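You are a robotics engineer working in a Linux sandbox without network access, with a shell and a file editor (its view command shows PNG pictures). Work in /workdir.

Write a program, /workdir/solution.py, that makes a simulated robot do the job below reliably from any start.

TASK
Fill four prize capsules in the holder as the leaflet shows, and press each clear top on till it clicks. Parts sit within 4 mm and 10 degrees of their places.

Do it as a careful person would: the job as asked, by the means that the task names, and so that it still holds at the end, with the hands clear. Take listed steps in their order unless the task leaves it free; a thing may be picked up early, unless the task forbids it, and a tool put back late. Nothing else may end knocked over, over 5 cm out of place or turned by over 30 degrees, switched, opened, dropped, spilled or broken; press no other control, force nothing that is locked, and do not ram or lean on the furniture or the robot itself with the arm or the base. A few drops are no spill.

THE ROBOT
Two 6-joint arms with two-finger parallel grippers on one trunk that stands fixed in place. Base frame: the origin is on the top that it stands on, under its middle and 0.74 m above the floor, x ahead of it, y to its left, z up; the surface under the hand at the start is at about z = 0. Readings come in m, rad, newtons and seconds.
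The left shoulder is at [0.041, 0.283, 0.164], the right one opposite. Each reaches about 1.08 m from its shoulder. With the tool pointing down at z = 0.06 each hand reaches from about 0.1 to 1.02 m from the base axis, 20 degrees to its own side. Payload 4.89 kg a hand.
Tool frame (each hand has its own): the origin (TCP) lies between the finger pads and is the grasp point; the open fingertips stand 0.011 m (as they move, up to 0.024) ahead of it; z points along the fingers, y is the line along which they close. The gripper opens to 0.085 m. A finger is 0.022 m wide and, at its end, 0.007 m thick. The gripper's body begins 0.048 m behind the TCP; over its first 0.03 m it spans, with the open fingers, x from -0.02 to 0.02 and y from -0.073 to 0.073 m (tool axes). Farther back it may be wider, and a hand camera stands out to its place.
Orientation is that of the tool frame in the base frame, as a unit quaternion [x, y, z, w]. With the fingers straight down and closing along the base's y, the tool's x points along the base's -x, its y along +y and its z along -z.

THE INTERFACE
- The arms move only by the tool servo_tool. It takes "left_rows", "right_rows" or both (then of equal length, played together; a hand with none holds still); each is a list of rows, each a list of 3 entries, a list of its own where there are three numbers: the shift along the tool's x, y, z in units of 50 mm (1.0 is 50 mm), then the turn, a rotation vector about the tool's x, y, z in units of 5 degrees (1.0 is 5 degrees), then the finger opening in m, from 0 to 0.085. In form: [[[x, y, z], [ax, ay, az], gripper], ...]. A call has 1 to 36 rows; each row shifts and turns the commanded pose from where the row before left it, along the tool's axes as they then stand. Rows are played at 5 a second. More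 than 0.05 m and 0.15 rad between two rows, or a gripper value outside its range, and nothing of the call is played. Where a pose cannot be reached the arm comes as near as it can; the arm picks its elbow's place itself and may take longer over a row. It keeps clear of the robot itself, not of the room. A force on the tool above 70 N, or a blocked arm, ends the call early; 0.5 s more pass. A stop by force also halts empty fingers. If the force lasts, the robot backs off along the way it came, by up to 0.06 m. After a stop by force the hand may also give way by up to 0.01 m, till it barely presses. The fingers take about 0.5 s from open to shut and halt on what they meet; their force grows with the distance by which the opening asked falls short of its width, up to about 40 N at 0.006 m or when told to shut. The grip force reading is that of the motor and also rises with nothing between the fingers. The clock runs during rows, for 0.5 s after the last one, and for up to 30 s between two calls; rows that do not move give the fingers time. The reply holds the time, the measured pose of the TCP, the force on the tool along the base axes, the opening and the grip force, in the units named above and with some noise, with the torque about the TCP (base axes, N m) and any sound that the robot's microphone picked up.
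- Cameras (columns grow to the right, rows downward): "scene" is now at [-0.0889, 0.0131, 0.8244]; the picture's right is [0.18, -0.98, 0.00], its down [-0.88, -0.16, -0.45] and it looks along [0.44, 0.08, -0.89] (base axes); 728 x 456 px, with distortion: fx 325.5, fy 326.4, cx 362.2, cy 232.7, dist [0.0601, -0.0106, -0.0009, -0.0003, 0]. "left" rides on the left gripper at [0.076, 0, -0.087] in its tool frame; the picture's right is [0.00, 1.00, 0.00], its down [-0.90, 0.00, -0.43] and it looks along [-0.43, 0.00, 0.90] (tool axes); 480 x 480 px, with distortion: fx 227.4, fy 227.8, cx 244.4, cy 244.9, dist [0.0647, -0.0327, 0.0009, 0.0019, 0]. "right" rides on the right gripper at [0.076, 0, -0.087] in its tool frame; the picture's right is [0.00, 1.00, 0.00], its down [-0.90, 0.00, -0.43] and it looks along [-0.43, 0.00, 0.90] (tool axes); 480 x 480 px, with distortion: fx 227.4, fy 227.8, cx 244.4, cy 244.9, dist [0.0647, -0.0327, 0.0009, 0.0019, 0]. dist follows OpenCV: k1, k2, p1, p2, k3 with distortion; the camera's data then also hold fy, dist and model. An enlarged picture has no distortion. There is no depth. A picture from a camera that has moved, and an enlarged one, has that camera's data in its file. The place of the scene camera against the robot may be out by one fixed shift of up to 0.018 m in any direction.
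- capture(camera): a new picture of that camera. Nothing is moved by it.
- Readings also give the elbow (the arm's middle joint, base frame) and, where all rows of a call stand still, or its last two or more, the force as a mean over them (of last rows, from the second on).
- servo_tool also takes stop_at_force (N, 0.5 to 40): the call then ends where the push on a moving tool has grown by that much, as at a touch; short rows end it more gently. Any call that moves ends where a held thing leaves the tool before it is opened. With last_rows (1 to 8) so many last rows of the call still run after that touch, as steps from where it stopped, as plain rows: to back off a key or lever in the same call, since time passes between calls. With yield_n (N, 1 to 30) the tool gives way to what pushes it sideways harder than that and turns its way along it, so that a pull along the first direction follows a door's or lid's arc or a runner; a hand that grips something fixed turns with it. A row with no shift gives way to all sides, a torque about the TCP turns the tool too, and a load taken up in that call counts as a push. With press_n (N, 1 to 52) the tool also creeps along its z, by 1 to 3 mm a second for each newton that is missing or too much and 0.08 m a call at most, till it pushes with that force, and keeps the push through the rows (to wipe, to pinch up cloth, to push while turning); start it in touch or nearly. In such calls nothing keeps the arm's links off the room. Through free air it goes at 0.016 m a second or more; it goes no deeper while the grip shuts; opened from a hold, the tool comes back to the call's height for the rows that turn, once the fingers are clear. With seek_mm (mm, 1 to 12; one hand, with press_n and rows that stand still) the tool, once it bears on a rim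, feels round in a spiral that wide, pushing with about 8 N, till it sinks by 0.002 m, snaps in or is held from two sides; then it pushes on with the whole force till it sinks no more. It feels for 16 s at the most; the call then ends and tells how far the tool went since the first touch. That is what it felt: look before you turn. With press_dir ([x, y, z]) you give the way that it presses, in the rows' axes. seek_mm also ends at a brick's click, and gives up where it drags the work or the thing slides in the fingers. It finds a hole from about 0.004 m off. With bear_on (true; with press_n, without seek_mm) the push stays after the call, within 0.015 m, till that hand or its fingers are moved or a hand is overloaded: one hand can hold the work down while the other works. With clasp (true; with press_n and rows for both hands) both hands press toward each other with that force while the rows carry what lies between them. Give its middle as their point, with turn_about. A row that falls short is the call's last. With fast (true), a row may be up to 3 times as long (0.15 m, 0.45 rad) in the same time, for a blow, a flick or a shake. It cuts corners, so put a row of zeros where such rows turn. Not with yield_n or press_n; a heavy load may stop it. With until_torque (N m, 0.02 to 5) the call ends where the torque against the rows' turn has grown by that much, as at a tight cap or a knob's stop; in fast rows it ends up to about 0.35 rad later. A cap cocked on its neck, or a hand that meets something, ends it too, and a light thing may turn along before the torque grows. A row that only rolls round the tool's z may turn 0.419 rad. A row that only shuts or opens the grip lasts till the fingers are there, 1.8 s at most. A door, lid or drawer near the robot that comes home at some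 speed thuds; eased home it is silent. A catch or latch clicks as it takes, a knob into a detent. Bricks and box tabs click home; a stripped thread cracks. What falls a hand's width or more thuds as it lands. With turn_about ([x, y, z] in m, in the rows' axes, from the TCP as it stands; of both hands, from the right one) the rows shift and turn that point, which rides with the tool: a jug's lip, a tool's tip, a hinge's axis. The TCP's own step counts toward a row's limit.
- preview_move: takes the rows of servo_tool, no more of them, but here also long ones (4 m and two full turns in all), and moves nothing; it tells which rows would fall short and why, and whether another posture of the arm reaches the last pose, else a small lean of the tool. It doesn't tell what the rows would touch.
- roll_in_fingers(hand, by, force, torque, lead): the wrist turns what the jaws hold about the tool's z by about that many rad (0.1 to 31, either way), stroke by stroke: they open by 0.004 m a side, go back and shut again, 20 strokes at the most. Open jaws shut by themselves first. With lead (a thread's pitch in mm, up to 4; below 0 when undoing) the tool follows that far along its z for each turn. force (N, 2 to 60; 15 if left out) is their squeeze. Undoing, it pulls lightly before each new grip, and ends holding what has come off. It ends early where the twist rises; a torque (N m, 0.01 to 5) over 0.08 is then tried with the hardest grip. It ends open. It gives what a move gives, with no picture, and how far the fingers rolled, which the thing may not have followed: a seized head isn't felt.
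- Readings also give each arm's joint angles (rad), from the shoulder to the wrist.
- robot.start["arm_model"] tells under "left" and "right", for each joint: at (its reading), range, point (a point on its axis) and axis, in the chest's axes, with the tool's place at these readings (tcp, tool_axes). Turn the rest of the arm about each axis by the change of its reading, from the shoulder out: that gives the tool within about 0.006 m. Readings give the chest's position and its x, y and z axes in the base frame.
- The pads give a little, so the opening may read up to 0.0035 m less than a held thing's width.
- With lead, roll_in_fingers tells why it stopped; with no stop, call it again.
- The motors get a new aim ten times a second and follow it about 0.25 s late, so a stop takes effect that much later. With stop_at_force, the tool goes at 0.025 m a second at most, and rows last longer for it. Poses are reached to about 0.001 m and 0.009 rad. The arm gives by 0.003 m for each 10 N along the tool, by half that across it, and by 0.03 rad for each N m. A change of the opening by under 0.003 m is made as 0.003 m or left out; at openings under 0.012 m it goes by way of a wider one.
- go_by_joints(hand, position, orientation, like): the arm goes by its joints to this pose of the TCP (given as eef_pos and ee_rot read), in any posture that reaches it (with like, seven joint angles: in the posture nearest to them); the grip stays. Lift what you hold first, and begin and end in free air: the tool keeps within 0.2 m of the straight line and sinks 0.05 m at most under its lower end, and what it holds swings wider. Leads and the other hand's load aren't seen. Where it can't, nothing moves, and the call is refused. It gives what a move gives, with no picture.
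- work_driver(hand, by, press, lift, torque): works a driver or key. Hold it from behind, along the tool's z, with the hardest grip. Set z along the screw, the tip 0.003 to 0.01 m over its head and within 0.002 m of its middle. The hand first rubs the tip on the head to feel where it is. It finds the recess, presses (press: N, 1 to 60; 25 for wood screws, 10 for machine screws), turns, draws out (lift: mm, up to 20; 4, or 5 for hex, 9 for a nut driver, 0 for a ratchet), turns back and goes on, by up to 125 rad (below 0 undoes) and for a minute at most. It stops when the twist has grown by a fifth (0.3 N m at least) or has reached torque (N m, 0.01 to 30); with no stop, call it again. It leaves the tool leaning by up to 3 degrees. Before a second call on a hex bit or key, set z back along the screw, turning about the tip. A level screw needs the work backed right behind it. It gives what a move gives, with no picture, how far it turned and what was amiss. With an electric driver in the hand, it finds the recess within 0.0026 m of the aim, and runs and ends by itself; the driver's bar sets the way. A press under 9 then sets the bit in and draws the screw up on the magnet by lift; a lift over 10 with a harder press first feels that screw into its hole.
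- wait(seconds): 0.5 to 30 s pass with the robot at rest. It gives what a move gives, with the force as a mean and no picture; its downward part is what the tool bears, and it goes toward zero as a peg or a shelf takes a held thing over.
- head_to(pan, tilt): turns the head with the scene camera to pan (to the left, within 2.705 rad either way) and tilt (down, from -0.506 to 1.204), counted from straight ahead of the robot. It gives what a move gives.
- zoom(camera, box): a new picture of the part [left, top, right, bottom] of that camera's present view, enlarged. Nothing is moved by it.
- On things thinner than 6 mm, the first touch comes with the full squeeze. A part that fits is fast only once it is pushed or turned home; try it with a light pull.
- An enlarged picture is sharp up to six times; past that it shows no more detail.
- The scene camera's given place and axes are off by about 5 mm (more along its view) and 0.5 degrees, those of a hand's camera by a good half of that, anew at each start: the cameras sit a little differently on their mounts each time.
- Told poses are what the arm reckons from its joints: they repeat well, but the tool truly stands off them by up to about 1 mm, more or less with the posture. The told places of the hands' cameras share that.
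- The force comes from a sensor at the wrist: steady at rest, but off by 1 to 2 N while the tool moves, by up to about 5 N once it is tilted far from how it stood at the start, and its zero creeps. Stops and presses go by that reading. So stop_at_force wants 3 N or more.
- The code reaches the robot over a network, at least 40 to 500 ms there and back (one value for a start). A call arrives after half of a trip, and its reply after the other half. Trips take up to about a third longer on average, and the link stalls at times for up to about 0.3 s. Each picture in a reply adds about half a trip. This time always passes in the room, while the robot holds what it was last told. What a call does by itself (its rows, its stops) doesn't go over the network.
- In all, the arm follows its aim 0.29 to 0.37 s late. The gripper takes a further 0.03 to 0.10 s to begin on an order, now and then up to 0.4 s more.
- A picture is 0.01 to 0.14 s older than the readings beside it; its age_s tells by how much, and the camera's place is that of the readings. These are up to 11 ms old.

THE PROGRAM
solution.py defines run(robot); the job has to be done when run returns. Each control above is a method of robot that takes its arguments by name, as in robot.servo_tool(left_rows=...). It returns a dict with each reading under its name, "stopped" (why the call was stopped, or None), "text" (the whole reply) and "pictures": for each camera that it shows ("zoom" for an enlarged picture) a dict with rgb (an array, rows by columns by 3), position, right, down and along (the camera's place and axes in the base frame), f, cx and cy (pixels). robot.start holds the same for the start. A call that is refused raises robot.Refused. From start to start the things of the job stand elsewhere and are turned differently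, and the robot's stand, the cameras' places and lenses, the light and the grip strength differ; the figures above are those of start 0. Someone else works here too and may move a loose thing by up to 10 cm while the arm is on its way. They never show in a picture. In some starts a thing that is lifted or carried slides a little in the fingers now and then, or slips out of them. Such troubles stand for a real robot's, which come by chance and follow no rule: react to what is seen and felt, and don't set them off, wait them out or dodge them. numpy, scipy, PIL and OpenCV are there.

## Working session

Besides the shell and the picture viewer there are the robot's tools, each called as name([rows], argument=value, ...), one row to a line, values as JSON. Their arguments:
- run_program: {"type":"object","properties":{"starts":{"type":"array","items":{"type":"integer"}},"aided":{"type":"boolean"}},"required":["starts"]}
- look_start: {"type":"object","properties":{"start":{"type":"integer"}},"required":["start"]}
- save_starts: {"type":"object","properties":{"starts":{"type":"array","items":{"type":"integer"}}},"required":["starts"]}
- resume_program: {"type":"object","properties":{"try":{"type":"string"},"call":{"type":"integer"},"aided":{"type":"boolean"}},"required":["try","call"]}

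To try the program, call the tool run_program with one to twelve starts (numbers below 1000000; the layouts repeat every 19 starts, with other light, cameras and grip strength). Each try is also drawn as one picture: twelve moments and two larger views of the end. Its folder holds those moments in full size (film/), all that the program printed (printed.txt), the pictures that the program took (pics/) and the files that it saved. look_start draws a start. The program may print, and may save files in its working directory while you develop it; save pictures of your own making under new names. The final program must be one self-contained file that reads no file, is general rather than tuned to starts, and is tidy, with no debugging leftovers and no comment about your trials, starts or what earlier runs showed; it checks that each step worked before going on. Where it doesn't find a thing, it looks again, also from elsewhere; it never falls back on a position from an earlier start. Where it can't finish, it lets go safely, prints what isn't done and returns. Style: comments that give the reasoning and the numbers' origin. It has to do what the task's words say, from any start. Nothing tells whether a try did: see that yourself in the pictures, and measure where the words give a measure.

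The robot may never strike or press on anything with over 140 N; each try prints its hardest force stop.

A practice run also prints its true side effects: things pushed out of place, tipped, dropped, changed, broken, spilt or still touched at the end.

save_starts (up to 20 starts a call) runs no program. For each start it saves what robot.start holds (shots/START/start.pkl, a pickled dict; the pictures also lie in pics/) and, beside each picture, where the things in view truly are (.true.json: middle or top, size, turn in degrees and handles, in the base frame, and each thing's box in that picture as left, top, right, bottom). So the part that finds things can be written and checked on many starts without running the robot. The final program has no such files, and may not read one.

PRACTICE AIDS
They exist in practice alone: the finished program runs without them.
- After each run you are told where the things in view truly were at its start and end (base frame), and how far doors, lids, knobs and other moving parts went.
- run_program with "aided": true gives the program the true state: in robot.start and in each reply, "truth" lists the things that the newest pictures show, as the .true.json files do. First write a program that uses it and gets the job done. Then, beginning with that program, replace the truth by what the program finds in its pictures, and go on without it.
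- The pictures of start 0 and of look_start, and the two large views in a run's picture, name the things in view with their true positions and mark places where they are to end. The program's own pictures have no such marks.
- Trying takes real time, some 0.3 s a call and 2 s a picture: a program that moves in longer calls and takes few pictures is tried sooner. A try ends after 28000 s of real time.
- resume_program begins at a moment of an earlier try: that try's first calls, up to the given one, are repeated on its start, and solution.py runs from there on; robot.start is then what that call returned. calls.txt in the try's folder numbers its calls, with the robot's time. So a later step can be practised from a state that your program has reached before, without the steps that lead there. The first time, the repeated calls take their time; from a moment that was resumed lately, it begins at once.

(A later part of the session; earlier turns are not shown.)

run_program(starts=[212,213,214,215,216,217,218,219,220,221,222,223])

```text
start 212: the program ran to its end; ended at 786 s after 487 calls; force stops 0; side effects: none; picture: runs/068_start212/film.png
truly, at the start (base frame, m): capsule cup middle [0.395, 0.407, 0.014], turned 124.0 degrees; dice prize middle [0.292, -0.045, 0.009], turned -151.0 degrees; capsule cup middle [0.135, 0.232, 0.014], turned 149.0 degrees; heart prize middle [0.431, -0.128, 0.008], turned -64.0 degrees; capsule cup middle [0.164, 0.033, 0.014], turned 13.0 degrees; flower prize middle [0.229, 0.415, 0.008], turned -4.0 degrees; capsule cup middle [0.418, 0.095, 0.014], turned -144.0 degrees; star prize middle [0.392, -0.018, 0.008], turned -9.0 degrees; capsule top middle [0.179, -0.099, 0.014], turned 154.0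 degrees; capsule top middle [0.376, -0.261, 0.014], turned -129.0 degrees; capsule top middle [0.343, -0.121, 0.014], turned -174.0 degrees; capsule top middle [0.014, -0.111, 0.014], turned -171.0 degrees; leaflet middle [0.585, 0.082, 0.133], turned -89.0 degrees; twine reel middle [0.62, -0.43, 0.03], turned -100.0 degrees; twine reel middle [0.62, 0.53, 0.03], turned 180.0 degrees
truly, at the end (base frame, m): capsule cup middle [0.248, 0.092, 0.022], turned 126.0 degrees; dice prize middle [0.248, 0.091, 0.021], turned -90.0 degrees; capsule cup middle [0.248, 0.009, 0.022], turned 150.0 degrees; heart prize middle [0.248, 0.008, 0.02], turned -92.0 degrees; capsule cup middle [0.332, 0.092, 0.022], turned 13.0 degrees; flower prize middle [0.334, 0.093, 0.02], turned -91.0 degrees; capsule cup middle [0.332, 0.008, 0.022], turned -160.0 degrees; star prize middle [0.334, 0.008, 0.02], turned -90.0 degrees; capsule top middle [0.332, 0.008, 0.044], turned 154.0 degrees; capsule top middle [0.248, 0.009, 0.044], turned -100.0 degrees; capsule top middle [0.332, 0.092, 0.044], turned -174.0 degrees; capsule top middle [0.248, 0.092, 0.044], turned -172.0 degrees; case cover middle [0.392, 0.738, 0.058], turned -90.0 degrees; drip board middle [0.251, 0.76, 0.003], turned -90.0 degrees; twine reel middle [0.61, 0.64, 0.03], turned -140.0 degrees; twine reel middle [0.62, 0.53, 0.03], turned 180.0 degrees
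Trying again: the pink cup slipped out of the fingers.
Trying again: the pink cup slipped out of the fingers.
All four capsules are filled and closed.

start 213: the program ran to its end; ended at 724 s after 433 calls; force stops 0; side effects: none; picture: runs/068_start213/film.png
truly, at the start (base frame, m): capsule cup middle [0.183, 0.156, 0.014], turned -159.0 degrees; dice prize middle [0.421, -0.012, 0.009], turned 134.0 degrees; capsule cup middle [0.297, 0.431, 0.014], turned 140.0 degrees; heart prize middle [0.1, -0.168, 0.008], turned -133.0 degrees; capsule cup middle [0.186, 0.029, 0.014], turned 117.0 degrees; flower prize middle [0.399, 0.117, 0.008], turned 49.0 degrees; capsule cup middle [0.237, 0.304, 0.014], turned 70.0 degrees; star prize middle [0.395, 0.055, 0.008], turned -27.0 degrees; capsule top middle [0.351, -0.234, 0.014], turned 142.0 degrees; capsule top middle [0.216, -0.187, 0.014], turned -23.0 degrees; capsule top middle [0.397, -0.107, 0.014], turned 122.0 degrees; capsule top middle [0.191, -0.075, 0.014], turned 153.0 degrees; leaflet middle [0.57, 0.105, 0.133], turned -86.0 degrees; twine reel middle [0.62, 0.58, 0.03], turned 180.0 degrees; twine reel middle [0.62, -0.38, 0.03], turned -100.0 degrees; twine reel middle [0.61, 0.69, 0.03], turned -140.0 degrees
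truly, at the end (base frame, m): capsule cup middle [0.248, 0.142, 0.022], turned -158.0 degrees; dice prize middle [0.248, 0.141, 0.021], turned -90.0 degrees; capsule cup middle [0.248, 0.058, 0.022], turned 140.0 degrees; heart prize middle [0.248, 0.059, 0.02], turned -90.0 degrees; capsule cup middle [0.332, 0.143, 0.022], turned 117.0 degrees; flower prize middle [0.333, 0.142, 0.02], turned -89.0 degrees; capsule cup middle [0.332, 0.058, 0.022], turned 51.0 degrees; star prize middle [0.334, 0.058, 0.02], turned -89.0 degrees; capsule top middle [0.248, 0.058, 0.044], turned 142.0 degrees; capsule top middle [0.248, 0.142, 0.044], turned -13.0 degrees; capsule top middle [0.332, 0.058, 0.044], turned 122.0 degrees; capsule top middle [0.332, 0.143, 0.044], turned 153.0 degrees; case cover middle [0.392, 0.788, 0.058], turned -90.0 degrees; large flower middle [0.19, -0.89, 0.018], turned -39.0 degrees; large flower middle [0.11, -0.85, 0.018], turned -90.0 degrees; twine reel middle [0.62, 0.58, 0.03], turned 180.0 degrees
All four capsules are filled and closed.

start 214: the program ran to its end; ended at 751 s after 478 calls; force stops 0; side effects: none; picture: runs/068_start214/film.png
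truly, at the start (base frame, m): capsule cup middle [0.221, 0.322, 0.014], turned 162.0 degrees; dice prize middle [0.316, 0.298, 0.009], turned 26.0 degrees; capsule cup middle [0.116, 0.025, 0.014], turned 158.0 degrees; heart prize middle [0.417, -0.049, 0.008], turned 54.0 degrees; capsule cup middle [0.434, 0.183, 0.014], turned 110.0 degrees; flower prize middle [0.319, 0.208, 0.008], turned 0.0 degrees; capsule cup middle [0.105, 0.185, 0.014], turned -38.0 degrees; star prize middle [0.347, -0.044, 0.008], turned 86.0 degrees; capsule top middle [0.296, -0.141, 0.014], turned 21.0 degrees; capsule top middle [0.246, -0.281, 0.014], turned 178.0 degrees; capsule top middle [0.252, 0.192, 0.014], turned -105.0 degrees; capsule top middle [0.462, -0.25, 0.014], turned -139.0 degrees; twine reel middle [0.62, 0.53, 0.03], turned 180.0 degrees; leaflet middle [0.584, 0.05, 0.133], turned -90.0 degrees; twine reel middle [0.61, 0.64, 0.03], turned -140.0 degrees; twine reel middle [0.62, -0.43, 0.03], turned -100.0 degrees
truly, at the end (base frame, m): capsule cup middle [0.248, 0.092, 0.022], turned 163.0 degrees; dice prize middle [0.246, 0.09, 0.021], turned -91.0 degrees; capsule cup middle [0.248, 0.008, 0.022], turned 157.0 degrees; heart prize middle [0.248, 0.007, 0.02], turned -90.0 degrees; capsule cup middle [0.332, 0.092, 0.022], turned 109.0 degrees; flower prize middle [0.333, 0.092, 0.02], turned -91.0 degrees; capsule cup middle [0.332, 0.008, 0.022], turned -37.0 degrees; star prize middle [0.334, 0.009, 0.02], turned -89.0 degrees; capsule top middle [0.332, 0.008, 0.044], turned 21.0 degrees; capsule top middle [0.248, 0.092, 0.044], turned -162.0 degrees; capsule top middle [0.332, 0.092, 0.044], turned -103.0 degrees; capsule top middle [0.248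, 0.008, 0.044], turned -149.0 degrees; case cover middle [0.392, 0.738, 0.058], turned -90.0 degrees; drip board middle [0.251, 0.76, 0.003], turned -90.0 degrees; twine reel middle [0.61, 0.64, 0.03], turned -140.0 degrees; twine reel middle [0.62, 0.53, 0.03], turned 180.0 degrees
All four capsules are filled and closed.

start 215: the program ran to its end; ended at 958 s after 463 calls; force stops 0; side effects: none; picture: runs/068_start215/film.png
truly, at the start (base frame, m): capsule cup middle [0.254, 0.293, 0.014], turned -11.0 degrees; dice prize middle [0.398, -0.003, 0.009], turned -44.0 degrees; capsule cup middle [0.413, 0.13, 0.014], turned 61.0 degrees; heart prize middle [0.16, -0.271, 0.008], turned 94.0 degrees; capsule cup middle [0.463, 0.275, 0.014], turned 21.0 degrees; flower prize middle [0.144, 0.229, 0.008], turned -106.0 degrees; capsule cup middle [0.24, 0.128, 0.014], turned -10.0 degrees; star prize middle [0.453, -0.122, 0.008], turned -70.0 degrees; capsule top middle [0.379, -0.156, 0.014], turned 6.0 degrees; capsule top middle [0.223, -0.315, 0.014], turned 44.0 degrees; capsule top middle [0.402, -0.283, 0.014], turned -118.0 degrees; capsule top middle [0.266, -0.204, 0.014], turned -21.0 degrees; leaflet middle [0.586, -0.019, 0.133], turned -91.0 degrees; twine reel middle [0.62, -0.48, 0.03], turned -100.0 degrees
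truly, at the end (base frame, m): capsule cup middle [0.248, 0.042, 0.022], turned -10.0 degrees; dice prize middle [0.248, 0.042, 0.021], turned -89.0 degrees; capsule cup middle [0.248, -0.041, 0.022], turned 61.0 degrees; heart prize middle [0.247, -0.042, 0.02], turned -92.0 degrees; capsule cup middle [0.332, 0.042, 0.022], turned 22.0 degrees; flower prize middle [0.334, 0.042, 0.02], turned -90.0 degrees; capsule cup middle [0.332, -0.042, 0.022], turned -10.0 degrees; star prize middle [0.334, -0.043, 0.02], turned -90.0 degrees; capsule top middle [0.332, 0.042, 0.044], turned -23.0 degrees; capsule top middle [0.248, 0.042, 0.044], turned 45.0 degrees; capsule top middle [0.248, -0.041, 0.044], turned -147.0 degrees; capsule top middle [0.332, -0.042, 0.044], turned -21.0 degrees; case cover middle [0.392, 0.688, 0.058], turned -90.0 degrees; twine reel middle [0.61, 0.59, 0.03], turned -140.0 degrees
All four capsules are filled and closed.

start 216: the program ran to its end; ended at 730 s after 473 calls; force stops 0; side effects: none; picture: runs/068_start216/film.png
truly, at the start (base frame, m): capsule cup middle [0.378, 0.124, 0.014], turned 148.0 degrees; dice prize middle [0.159, 0.094, 0.009], turned 150.0 degrees; capsule cup middle [0.218, 0.058, 0.014], turned 102.0 degrees; heart prize middle [0.42, -0.243, 0.008], turned -51.0 degrees; capsule cup middle [0.163, -0.203, 0.014], turned 6.0 degrees; flower prize middle [0.198, -0.026, 0.008], turned 19.0 degrees; capsule cup middle [0.256, 0.276, 0.014], turned -87.0 degrees; star prize middle [0.192, -0.413, 0.008], turned 72.0 degrees; capsule top middle [0.294, -0.287, 0.014], turned 80.0 degrees; capsule top middle [0.189, -0.291, 0.014], turned 175.0 degrees; capsule top middle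 [0.422, -0.004, 0.014], turned -148.0 degrees; capsule top middle [0.275, -0.422, 0.014], turned -141.0 degrees; leaflet middle [0.586, -0.156, 0.133], turned -91.0 degrees; twine reel middle [0.62, 0.38, 0.03], turned 180.0 degrees
truly, at the end (base frame, m): capsule cup middle [0.248, -0.057, 0.022], turned 150.0 degrees; dice prize middle [0.249, -0.057, 0.021], turned -88.0 degrees; capsule cup middle [0.248, -0.142, 0.022], turned 101.0 degrees; heart prize middle [0.248, -0.142, 0.02], turned -92.0 degrees; capsule cup middle [0.332, -0.058, 0.022], turned 6.0 degrees; flower prize middle [0.334, -0.059, 0.02], turned -90.0 degrees; capsule cup middle [0.332, -0.142, 0.022], turned -107.0 degrees; star prize middle [0.333, -0.142, 0.02], turned -90.0 degrees; capsule top middle [0.332, -0.142, 0.044], turned 80.0 degrees; capsule top middle [0.248, -0.057, 0.044], turned -165.0 degrees; capsule top middle [0.332, -0.058, 0.044], turned -147.0 degrees; capsule top middle [0.248, -0.142, 0.044], turned -93.0 degrees; case cover middle [0.392, 0.588, 0.058], turned -90.0 degrees; drip board middle [0.251, 0.61, 0.003], turned -90.0 degrees; taper case middle [0.257, 0.85, 0.007], turned -90.0 degrees; taper insert middle [0.375, 0.85, 0.008], turned -90.0 degrees
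Trying again: the yellow cup is not where it was seen.
All four capsules are filled and closed.

start 217: the program ran to its end; ended at 901 s after 526 calls; force stops 0; side effects: none; picture: runs/068_start217/film.png
truly, at the start (base frame, m): capsule cup middle [0.343, 0.021, 0.014], turned 48.0 degrees; dice prize middle [0.179, 0.119, 0.009], turned 175.0 degrees; capsule cup middle [0.258, 0.314, 0.014], turned -37.0 degrees; heart prize middle [0.362, -0.253, 0.008], turned 47.0 degrees; capsule cup middle [0.351, 0.114, 0.014], turned -2.0 degrees; flower prize middle [0.382, 0.223, 0.008], turned 168.0 degrees; capsule cup middle [0.269, 0.126, 0.014], turned -161.0 degrees; star prize middle [0.356, -0.146, 0.008], turned 65.0 degrees; capsule top middle [0.096, -0.003, 0.014], turned 41.0 degrees; capsule top middle [0.329, -0.403, 0.014], turned 121.0 degrees; capsule top middle [0.075, -0.177, 0.014], turned 85.0 degrees; twine reel middle [0.57, -0.53, 0.03], turned -100.0 degrees; leaflet middle [0.512, -0.094, 0.133], turned -90.0 degrees
truly, at the end (base frame, m): capsule cup middle [0.198, -0.008, 0.022], turned 48.0 degrees; dice prize middle [0.198, -0.009, 0.021], turned -90.0 degrees; capsule cup middle [0.199, -0.092, 0.022], turned -58.0 degrees; heart prize middle [0.197, -0.091, 0.02], turned -90.0 degrees; capsule cup middle [0.282, -0.008, 0.022], turned -42.0 degrees; flower prize middle [0.284, -0.008, 0.02], turned -90.0 degrees; capsule cup middle [0.282, -0.092, 0.022], turned -161.0 degrees; star prize middle [0.283, -0.092, 0.02], turned -90.0 degrees; capsule top middle [0.282, -0.008, 0.044], turned 42.0 degrees; capsule top middle [0.199, -0.092, 0.044], turned -1.0 degrees; capsule top middle [0.198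, -0.008, 0.044], turned 111.0 degrees; capsule top middle [0.282, -0.092, 0.044], turned 86.0 degrees; case cover middle [0.342, 0.638, 0.058], turned -90.0 degrees; twine reel middle [0.57, -0.53, 0.03], turned -100.0 degrees; twine reel middle [0.57, 0.43, 0.03], turned -180.0 degrees; taper insert middle [0.325, 0.9, 0.008], turned -90.0 degrees
Trying again: the top is not where it was seen.
All four capsules are filled and closed.

start 218: the program ran to its end; ended at 965 s after 534 calls; force stops 0; side effects: none; picture: runs/068_start218/film.png
truly, at the start (base frame, m): capsule cup middle [0.096, 0.054, 0.014], turned -147.0 degrees; dice prize middle [0.371, -0.236, 0.009], turned -158.0 degrees; capsule cup middle [0.228, -0.158, 0.014], turned -80.0 degrees; heart prize middle [0.132, -0.108, 0.008], turned -31.0 degrees; capsule cup middle [0.31, -0.165, 0.014], turned -88.0 degrees; flower prize middle [0.39, -0.124, 0.008], turned 153.0 degrees; capsule cup middle [0.272, 0.338, 0.014], turned 42.0 degrees; star prize middle [0.159, 0.08, 0.008], turned -174.0 degrees; capsule top middle [0.172, -0.351, 0.014], turned -137.0 degrees; capsule top middle [0.29, -0.342, 0.014], turned -176.0 degrees; capsule top middle [0.368, -0.321, 0.014], turned -161.0 degrees; capsule top middle [0.081, -0.21, 0.014], turned -9.0 degrees; leaflet middle [0.534, -0.021, 0.133], turned -90.0 degrees; twine reel middle [0.57, -0.53, 0.03], turned -100.0 degrees; twine reel middle [0.57, 0.43, 0.03], turned 180.0 degrees
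truly, at the end (base frame, m): capsule cup middle [0.198, -0.008, 0.022], turned -148.0 degrees; dice prize middle [0.198, -0.008, 0.021], turned -90.0 degrees; capsule cup middle [0.198, -0.092, 0.022], turned -79.0 degrees; heart prize middle [0.197, -0.092, 0.02], turned -91.0 degrees; capsule cup middle [0.283, -0.008, 0.022], turned -89.0 degrees; flower prize middle [0.282, -0.008, 0.02], turned -91.0 degrees; capsule cup middle [0.283, -0.092, 0.022], turned 31.0 degrees; star prize middle [0.284, -0.093, 0.02], turned -89.0 degrees; capsule top middle [0.198, -0.008, 0.044], turned -137.0 degrees; capsule top middle [0.198, -0.092, 0.044], turned -177.0 degrees; capsule top middle [0.283, -0.092, 0.044], turned -161.0 degrees; capsule top middle [0.283, -0.008, 0.044], turned -29.0 degrees; case cover middle [0.342, 0.638, 0.058], turned -90.0 degrees; twine reel middle [0.56, 0.54, 0.03], turned -140.0 degrees; twine reel middle [0.57, -0.53, 0.03], turned -100.0 degrees; twine reel middle [0.57, 0.43, 0.03], turned 180.0 degrees
All four capsules are filled and closed.

start 219: the program ran to its end; ended at 732 s after 454 calls; force stops 0; side effects: none; picture: runs/068_start219/film.png
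truly, at the start (base frame, m): capsule cup middle [0.196, 0.06, 0.014], turned 178.0 degrees; dice prize middle [0.184, 0.187, 0.009], turned 4.0 degrees; capsule cup middle [0.394, -0.153, 0.014], turned 163.0 degrees; heart prize middle [0.318, -0.26, 0.008], turned 104.0 degrees; capsule cup middle [0.292, 0.243, 0.014], turned -7.0 degrees; flower prize middle [0.087, 0.213, 0.008], turned -26.0 degrees; capsule cup middle [0.322, 0.136, 0.014], turned -41.0 degrees; star prize middle [0.261, -0.272, 0.008], turned 31.0 degrees; capsule top middle [0.132, -0.146, 0.014], turned -171.0 degrees; capsule top middle [0.296, -0.408, 0.014], turned 158.0 degrees; capsule top middle [0.414, -0.022, 0.014], turned -69.0 degrees; capsule top middle [0.463, -0.345, 0.014], turned 80.0 degrees; leaflet middle [0.584, -0.074, 0.133], turned -88.0 degrees; twine reel middle [0.62, -0.53, 0.03], turned -100.0 degrees
truly, at the end (base frame, m): capsule cup middle [0.248, -0.008, 0.022], turned 178.0 degrees; dice prize middle [0.248, -0.008, 0.021], turned -90.0 degrees; capsule cup middle [0.248, -0.092, 0.022], turned 164.0 degrees; heart prize middle [0.248, -0.092, 0.02], turned -88.0 degrees; capsule cup middle [0.332, -0.008, 0.022], turned -8.0 degrees; flower prize middle [0.333, -0.008, 0.02], turned -90.0 degrees; capsule cup middle [0.332, -0.092, 0.022], turned -40.0 degrees; star prize middle [0.333, -0.094, 0.02], turned -89.0 degrees; capsule top middle [0.332, -0.092, 0.044], turned -171.0 degrees; capsule top middle [0.248, -0.092, 0.044], turned 157.0 degrees; capsule top middle [0.332, -0.008, 0.044], turned -69.0 degrees; capsule top middle [0.248, -0.008, 0.044], turned 80.0 degrees; case cover middle [0.392, 0.638, 0.058], turned -90.0 degrees; twine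 reel middle [0.61, 0.54, 0.03], turned -140.0 degrees; twine reel middle [0.62, -0.53, 0.03], turned -100.0 degrees
All four capsules are filled and closed.

start 220: the program ran to its end; ended at 858 s after 534 calls; force stops 0; side effects: none; picture: runs/068_start220/film.png
truly, at the start (base frame, m): capsule cup middle [0.307, 0.253, 0.014], turned -103.0 degrees; dice prize middle [0.423, 0.108, 0.009], turned -139.0 degrees; capsule cup middle [0.213, 0.374, 0.014], turned -99.0 degrees; heart prize middle [0.43, 0.0, 0.008], turned -42.0 degrees; capsule cup middle [0.413, 0.388, 0.014], turned 30.0 degrees; flower prize middle [0.406, 0.258, 0.008], turned 28.0 degrees; capsule cup middle [0.398, 0.168, 0.014], turned 2.0 degrees; star prize middle [0.202, 0.243, 0.008], turned 28.0 degrees; capsule top middle [0.344, -0.178, 0.014], turned -138.0 degrees; capsule top middle [0.507, -0.1, 0.014], turned 80.0 degrees; capsule top middle [0.086, 0.078, 0.014], turned -80.0 degrees; capsule top middle [0.281, -0.058, 0.014], turned 84.0 degrees; leaflet middle [0.577, 0.189, 0.133], turned -92.0 degrees; twine reel middle [0.62, 0.58, 0.03], turned -180.0 degrees; twine reel middle [0.62, -0.38, 0.03], turned -100.0 degrees; twine reel middle [0.61, 0.69, 0.03], turned -140.0 degrees
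truly, at the end (base frame, m): capsule cup middle [0.248, 0.142, 0.022], turned -100.0 degrees; dice prize middle [0.248, 0.142, 0.021], turned -89.0 degrees; capsule cup middle [0.248, 0.058, 0.022], turned -136.0 degrees; heart prize middle [0.248, 0.056, 0.02], turned -87.0 degrees; flower prize middle [0.334, 0.142, 0.02], turned -90.0 degrees; capsule cup middle [0.332, 0.058, 0.022], turned 2.0 degrees; star prize middle [0.334, 0.057, 0.02], turned -90.0 degrees; capsule top middle [0.248, 0.058, 0.044], turned -139.0 degrees; capsule top middle [0.332, 0.058, 0.044], turned 80.0 degrees; capsule top middle [0.248, 0.142, 0.044], turned -80.0 degrees; capsule top middle [0.333, 0.142, 0.044], turned 84.0 degrees; case cover middle [0.392, 0.788, 0.058], turned -90.0 degrees; large flower middle [0.19, -0.89, 0.018], turned -39.0 degrees; twine reel middle [0.62, 0.58, 0.03], turned -180.0 degrees; large flower middle [0.11, -0.85, 0.018], turned -90.0 degrees; twine reel middle [0.61, 0.69, 0.03], turned -140.0 degrees
All four capsules are filled and closed.

start 221: the program ran to its end; ended at 668 s after 437 calls; force stops 0; side effects: none; picture: runs/068_start221/film.png
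truly, at the start (base frame, m): capsule cup middle [0.116, 0.097, 0.014], turned -71.0 degrees; dice prize middle [0.387, 0.122, 0.009], turned 38.0 degrees; capsule cup middle [0.176, 0.007, 0.014], turned -52.0 degrees; heart prize middle [0.081, -0.213, 0.008], turned 100.0 degrees; capsule cup middle [0.282, 0.228, 0.014], turned 51.0 degrees; flower prize middle [0.308, 0.399, 0.008], turned -68.0 degrees; capsule cup middle [0.401, 0.038, 0.014], turned 5.0 degrees; star prize middle [0.123, -0.118, 0.008], turned 72.0 degrees; capsule top middle [0.348, -0.16, 0.014], turned 128.0 degrees; capsule top middle [0.367, -0.383, 0.014], turned -94.0 degrees; capsule top middle [0.234, 0.128, 0.014], turned -53.0 degrees; capsule top middle [0.349, -0.268, 0.014], turned -35.0 degrees; leaflet middle [0.586, -0.013, 0.133], turned -89.0 degrees; twine reel middle [0.62, -0.48, 0.03], turned -100.0 degrees
truly, at the end (base frame, m): capsule cup middle [0.248, 0.042, 0.022], turned -71.0 degrees; dice prize middle [0.248, 0.043, 0.021], turned -90.0 degrees; capsule cup middle [0.248, -0.042, 0.022], turned -52.0 degrees; heart prize middle [0.246, -0.042, 0.02], turned -91.0 degrees; capsule cup middle [0.332, 0.042, 0.022], turned 51.0 degrees; flower prize middle [0.333, 0.042, 0.02], turned -90.0 degrees; capsule cup middle [0.332, -0.042, 0.022], turned -5.0 degrees; star prize middle [0.333, -0.041, 0.02], turned -90.0 degrees; capsule top middle [0.332, -0.042, 0.044], turned 128.0 degrees; capsule top middle [0.248, -0.042, 0.044], turned -95.0 degrees; capsule top middle [0.332, 0.042, 0.044], turned -52.0 degrees; capsule top middle [0.248, 0.042, 0.044], turned -35.0 degrees; case cover middle [0.392, 0.688, 0.058], turned -90.0 degrees; twine reel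 middle [0.61, 0.59, 0.03], turned -140.0 degrees
Trying again: the star slipped out of the fingers.
All four capsules are filled and closed.

start 222: the program ran to its end; ended at 841 s after 478 calls; force stops 0; side effects: none; picture: runs/068_start222/film.png
truly, at the start (base frame, m): capsule cup middle [0.422, 0.245, 0.014], turned 154.0 degrees; dice prize middle [0.348, 0.39, 0.009], turned 9.0 degrees; capsule cup middle [0.218, 0.439, 0.014], turned 86.0 degrees; heart prize middle [0.463, -0.206, 0.008], turned 16.0 degrees; capsule cup middle [0.418, 0.14, 0.014], turned -82.0 degrees; flower prize middle [0.44, 0.44, 0.008], turned -9.0 degrees; capsule cup middle [0.133, 0.28, 0.014], turned 84.0 degrees; star prize middle [0.178, 0.179, 0.008], turned -74.0 degrees; capsule top middle [0.144, -0.071, 0.014], turned -132.0 degrees; capsule top middle [0.218, -0.23, 0.014], turned 60.0 degrees; capsule top middle [0.405, -0.021, 0.014], turned 8.0 degrees; capsule top middle [0.113, 0.064, 0.014], turned -81.0 degrees; leaflet middle [0.583, 0.094, 0.133], turned -90.0 degrees; twine reel middle [0.62, -0.38, 0.03], turned -100.0 degrees; twine reel middle [0.62, 0.58, 0.03], turned 180.0 degrees
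truly, at the end (base frame, m): capsule cup middle [0.248, 0.142, 0.022], turned 154.0 degrees; dice prize middle [0.248, 0.142, 0.021], turned -90.0 degrees; capsule cup middle [0.248, 0.058, 0.022], turned 18.0 degrees; heart prize middle [0.248, 0.058, 0.02], turned -89.0 degrees; capsule cup middle [0.332, 0.142, 0.022], turned -83.0 degrees; flower prize middle [0.332, 0.144, 0.02], turned -91.0 degrees; capsule cup middle [0.332, 0.058, 0.022], turned 82.0 degrees; star prize middle [0.333, 0.059, 0.02], turned -91.0 degrees; capsule top middle [0.248, 0.142, 0.044], turned -122.0 degrees; capsule top middle [0.248, 0.058, 0.044], turned 61.0 degrees; capsule top middle [0.332, 0.058, 0.044], turned 17.0 degrees; capsule top middle [0.332, 0.142, 0.044], turned -80.0 degrees; case cover middle [0.392, 0.788, 0.058], turned -90.0 degrees; drip board middle [0.251, 0.81, 0.003], turned -90.0 degrees; large flower middle [0.19, -0.89, 0.018], turned -39.0 degrees; large flower middle [0.11, -0.85, 0.018], turned -90.0 degrees
Trying again: the fingers missed the top.
All four capsules are filled and closed.

start 223: the program ran to its end; ended at 709 s after 469 calls; force stops 0; side effects: none; picture: runs/068_start223/film.png
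truly, at the start (base frame, m): capsule cup middle [0.228, -0.165, 0.014], turned 164.0 degrees; dice prize middle [0.288, 0.309, 0.009], turned 101.0 degrees; capsule cup middle [0.142, 0.292, 0.014], turned -2.0 degrees; heart prize middle [0.408, 0.002, 0.008], turned 173.0 degrees; capsule cup middle [0.403, 0.166, 0.014], turned -75.0 degrees; flower prize middle [0.234, 0.163, 0.008], turned -167.0 degrees; capsule cup middle [0.466, 0.287, 0.014], turned -47.0 degrees; capsule top middle [0.135, -0.054, 0.014], turned -34.0 degrees; capsule top middle [0.377, -0.111, 0.014], turned 145.0 degrees; capsule top middle [0.341, -0.232, 0.014], turned 22.0 degrees; capsule top middle [0.43, -0.35, 0.014], turned 122.0 degrees; leaflet middle [0.591, -0.002, 0.133], turned -90.0 degrees; twine reel middle [0.62, -0.48, 0.03], turned -100.0 degrees; twine reel middle [0.62, 0.48, 0.03], turned 180.0 degrees
truly, at the end (base frame, m): capsule cup middle [0.248, 0.042, 0.022], turned 165.0 degrees; dice prize middle [0.248, 0.042, 0.021], turned -89.0 degrees; capsule cup middle [0.248, -0.042, 0.022], turned -23.0 degrees; heart prize middle [0.247, -0.041, 0.02], turned -92.0 degrees; capsule cup middle [0.332, 0.042, 0.022], turned -75.0 degrees; flower prize middle [0.333, 0.041, 0.02], turned -90.0 degrees; capsule cup middle [0.332, -0.042, 0.022], turned -42.0 degrees; star prize middle [0.333, -0.042, 0.02], turned -90.0 degrees; capsule top middle [0.248, 0.042, 0.044], turned -33.0 degrees; capsule top middle [0.332, 0.042, 0.044], turned 145.0 degrees; capsule top middle [0.332, -0.042, 0.044], turned 22.0 degrees; capsule top middle [0.248, -0.042, 0.044], turned 122.0 degrees; case cover middle [0.392, 0.688, 0.058], turned -90.0 degrees; drip board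 middle [0.251, 0.71, 0.003], turned -90.0 degrees; twine reel middle [0.61, 0.59, 0.03], turned -140.0 degrees
Trying again: the fingers missed the green cup.
All four capsules are filled and closed.
```

```bash
cd /workdir && md5sum solution.py tmp/final_v2.py && wc -l solution.py && python3 tmp/caps.py tmp/caps68.png 170 '068_*'; ls -la tmp/caps68.png
```

```text
b323cd3973df7650e22ec863737d7c92  solution.py
b323cd3973df7650e22ec863737d7c92  tmp/final_v2.py
1895 solution.py
-rw-r--r-- 1 agent agent 2154574 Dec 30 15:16 tmp/caps68.png
```

View /workdir/tmp/caps68.png

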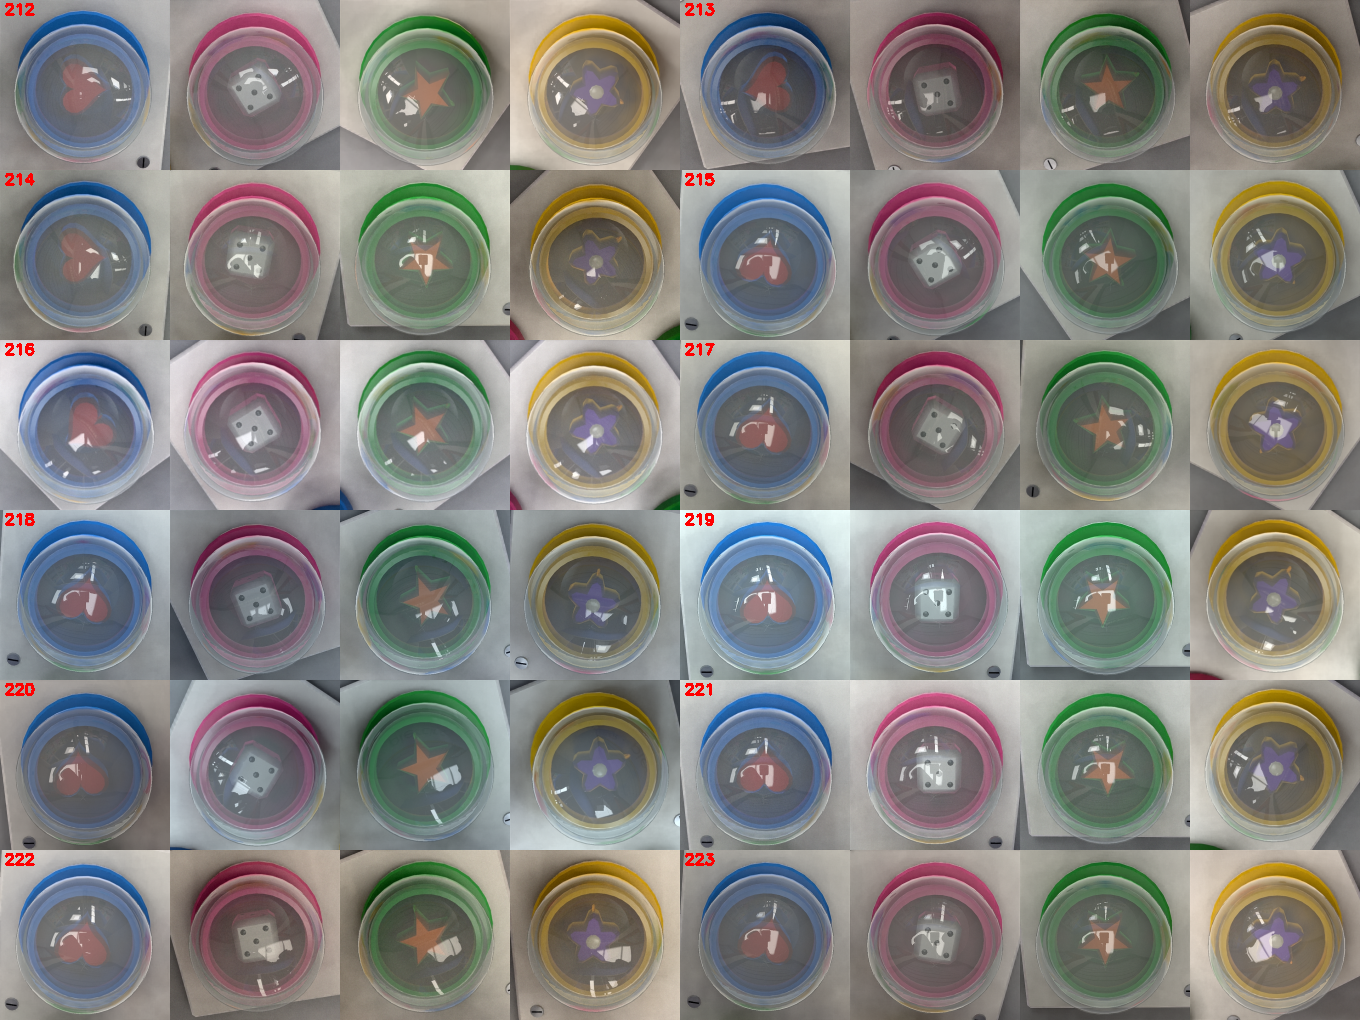

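```bash
cd /workdir && md5sum solution.py && cat tmp/caps.py && ls && grep -nE "open\(|imread|imwrite|pickle|truth|np\.load|np\.save" solution.py; python3 -m py_compile solution.py && echo compiled
```

```text
b323cd3973df7650e22ec863737d7c92  solution.py
"""caps.py OUT SIZE RUN...: the last close-up of each of the four rings in each run"""
import sys,glob,json,re,os,numpy as np,cv2
rows=[]; size=int(sys.argv[2])
for pat in sys.argv[3:]:
  for run in sorted(glob.glob('/workdir/runs/'+pat)):
    fs=sorted(glob.glob(run+'/pics/*zoom.json'),key=lambda f:int(re.findall(r'\d+',os.path.basename(f))[0]))
    last={}
    for f in fs:
        j=json.load(open(f)); p,a=np.array(j['position']),np.array(j['along'])
        im=None
        if a[2]>-0.5: continue
        w=cv2.imread(f[:-4]+'png').shape[1]
        ray=np.array(j['right'])*(w/2-j['cx'])/j['f']+np.array(j['down'])*(w/2-j['cy'])/j['f']+a; ray/=np.linalg.norm(ray)
        q=p+ray*(0.02-p[2])/ray[2]; d=np.linalg.norm(q-p)
        if abs(d-0.15)<0.006 and abs(w/j['f']*d/2-0.036)<0.004:
            last[tuple(np.round(q[:2]/0.002).astype(int))]=(f,q)
    picks=[]
    for f,q in sorted(last.values(),key=lambda e:-fs.index(e[0])):
        if all(np.linalg.norm(q-r)>0.03 for _,r in picks): picks.append((f,q))
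    picks=sorted(picks[:4],key=lambda e:(round(e[1][0]-picks[0][1][0],1),e[1][1]))
    row=[cv2.resize(cv2.imread(f[:-4]+'png'),(size,size),interpolation=cv2.INTER_AREA) for f,_ in picks]
    cv2.putText(row[0],run[-3:],(4,14),0,.5,(0,0,255),2); rows.append(np.hstack(row+[row[0]*0]*(4-len(row))))
if len(rows)>3:
    rows+= [rows[0]*0]*(len(rows)%2); rows=[np.hstack(rows[i:i+2]) for i in range(0,len(rows),2)]
cv2.imwrite(sys.argv[1],np.vstack(rows))
dev
pics
runs
shots
solution.py
start0
tmp
compiled
```

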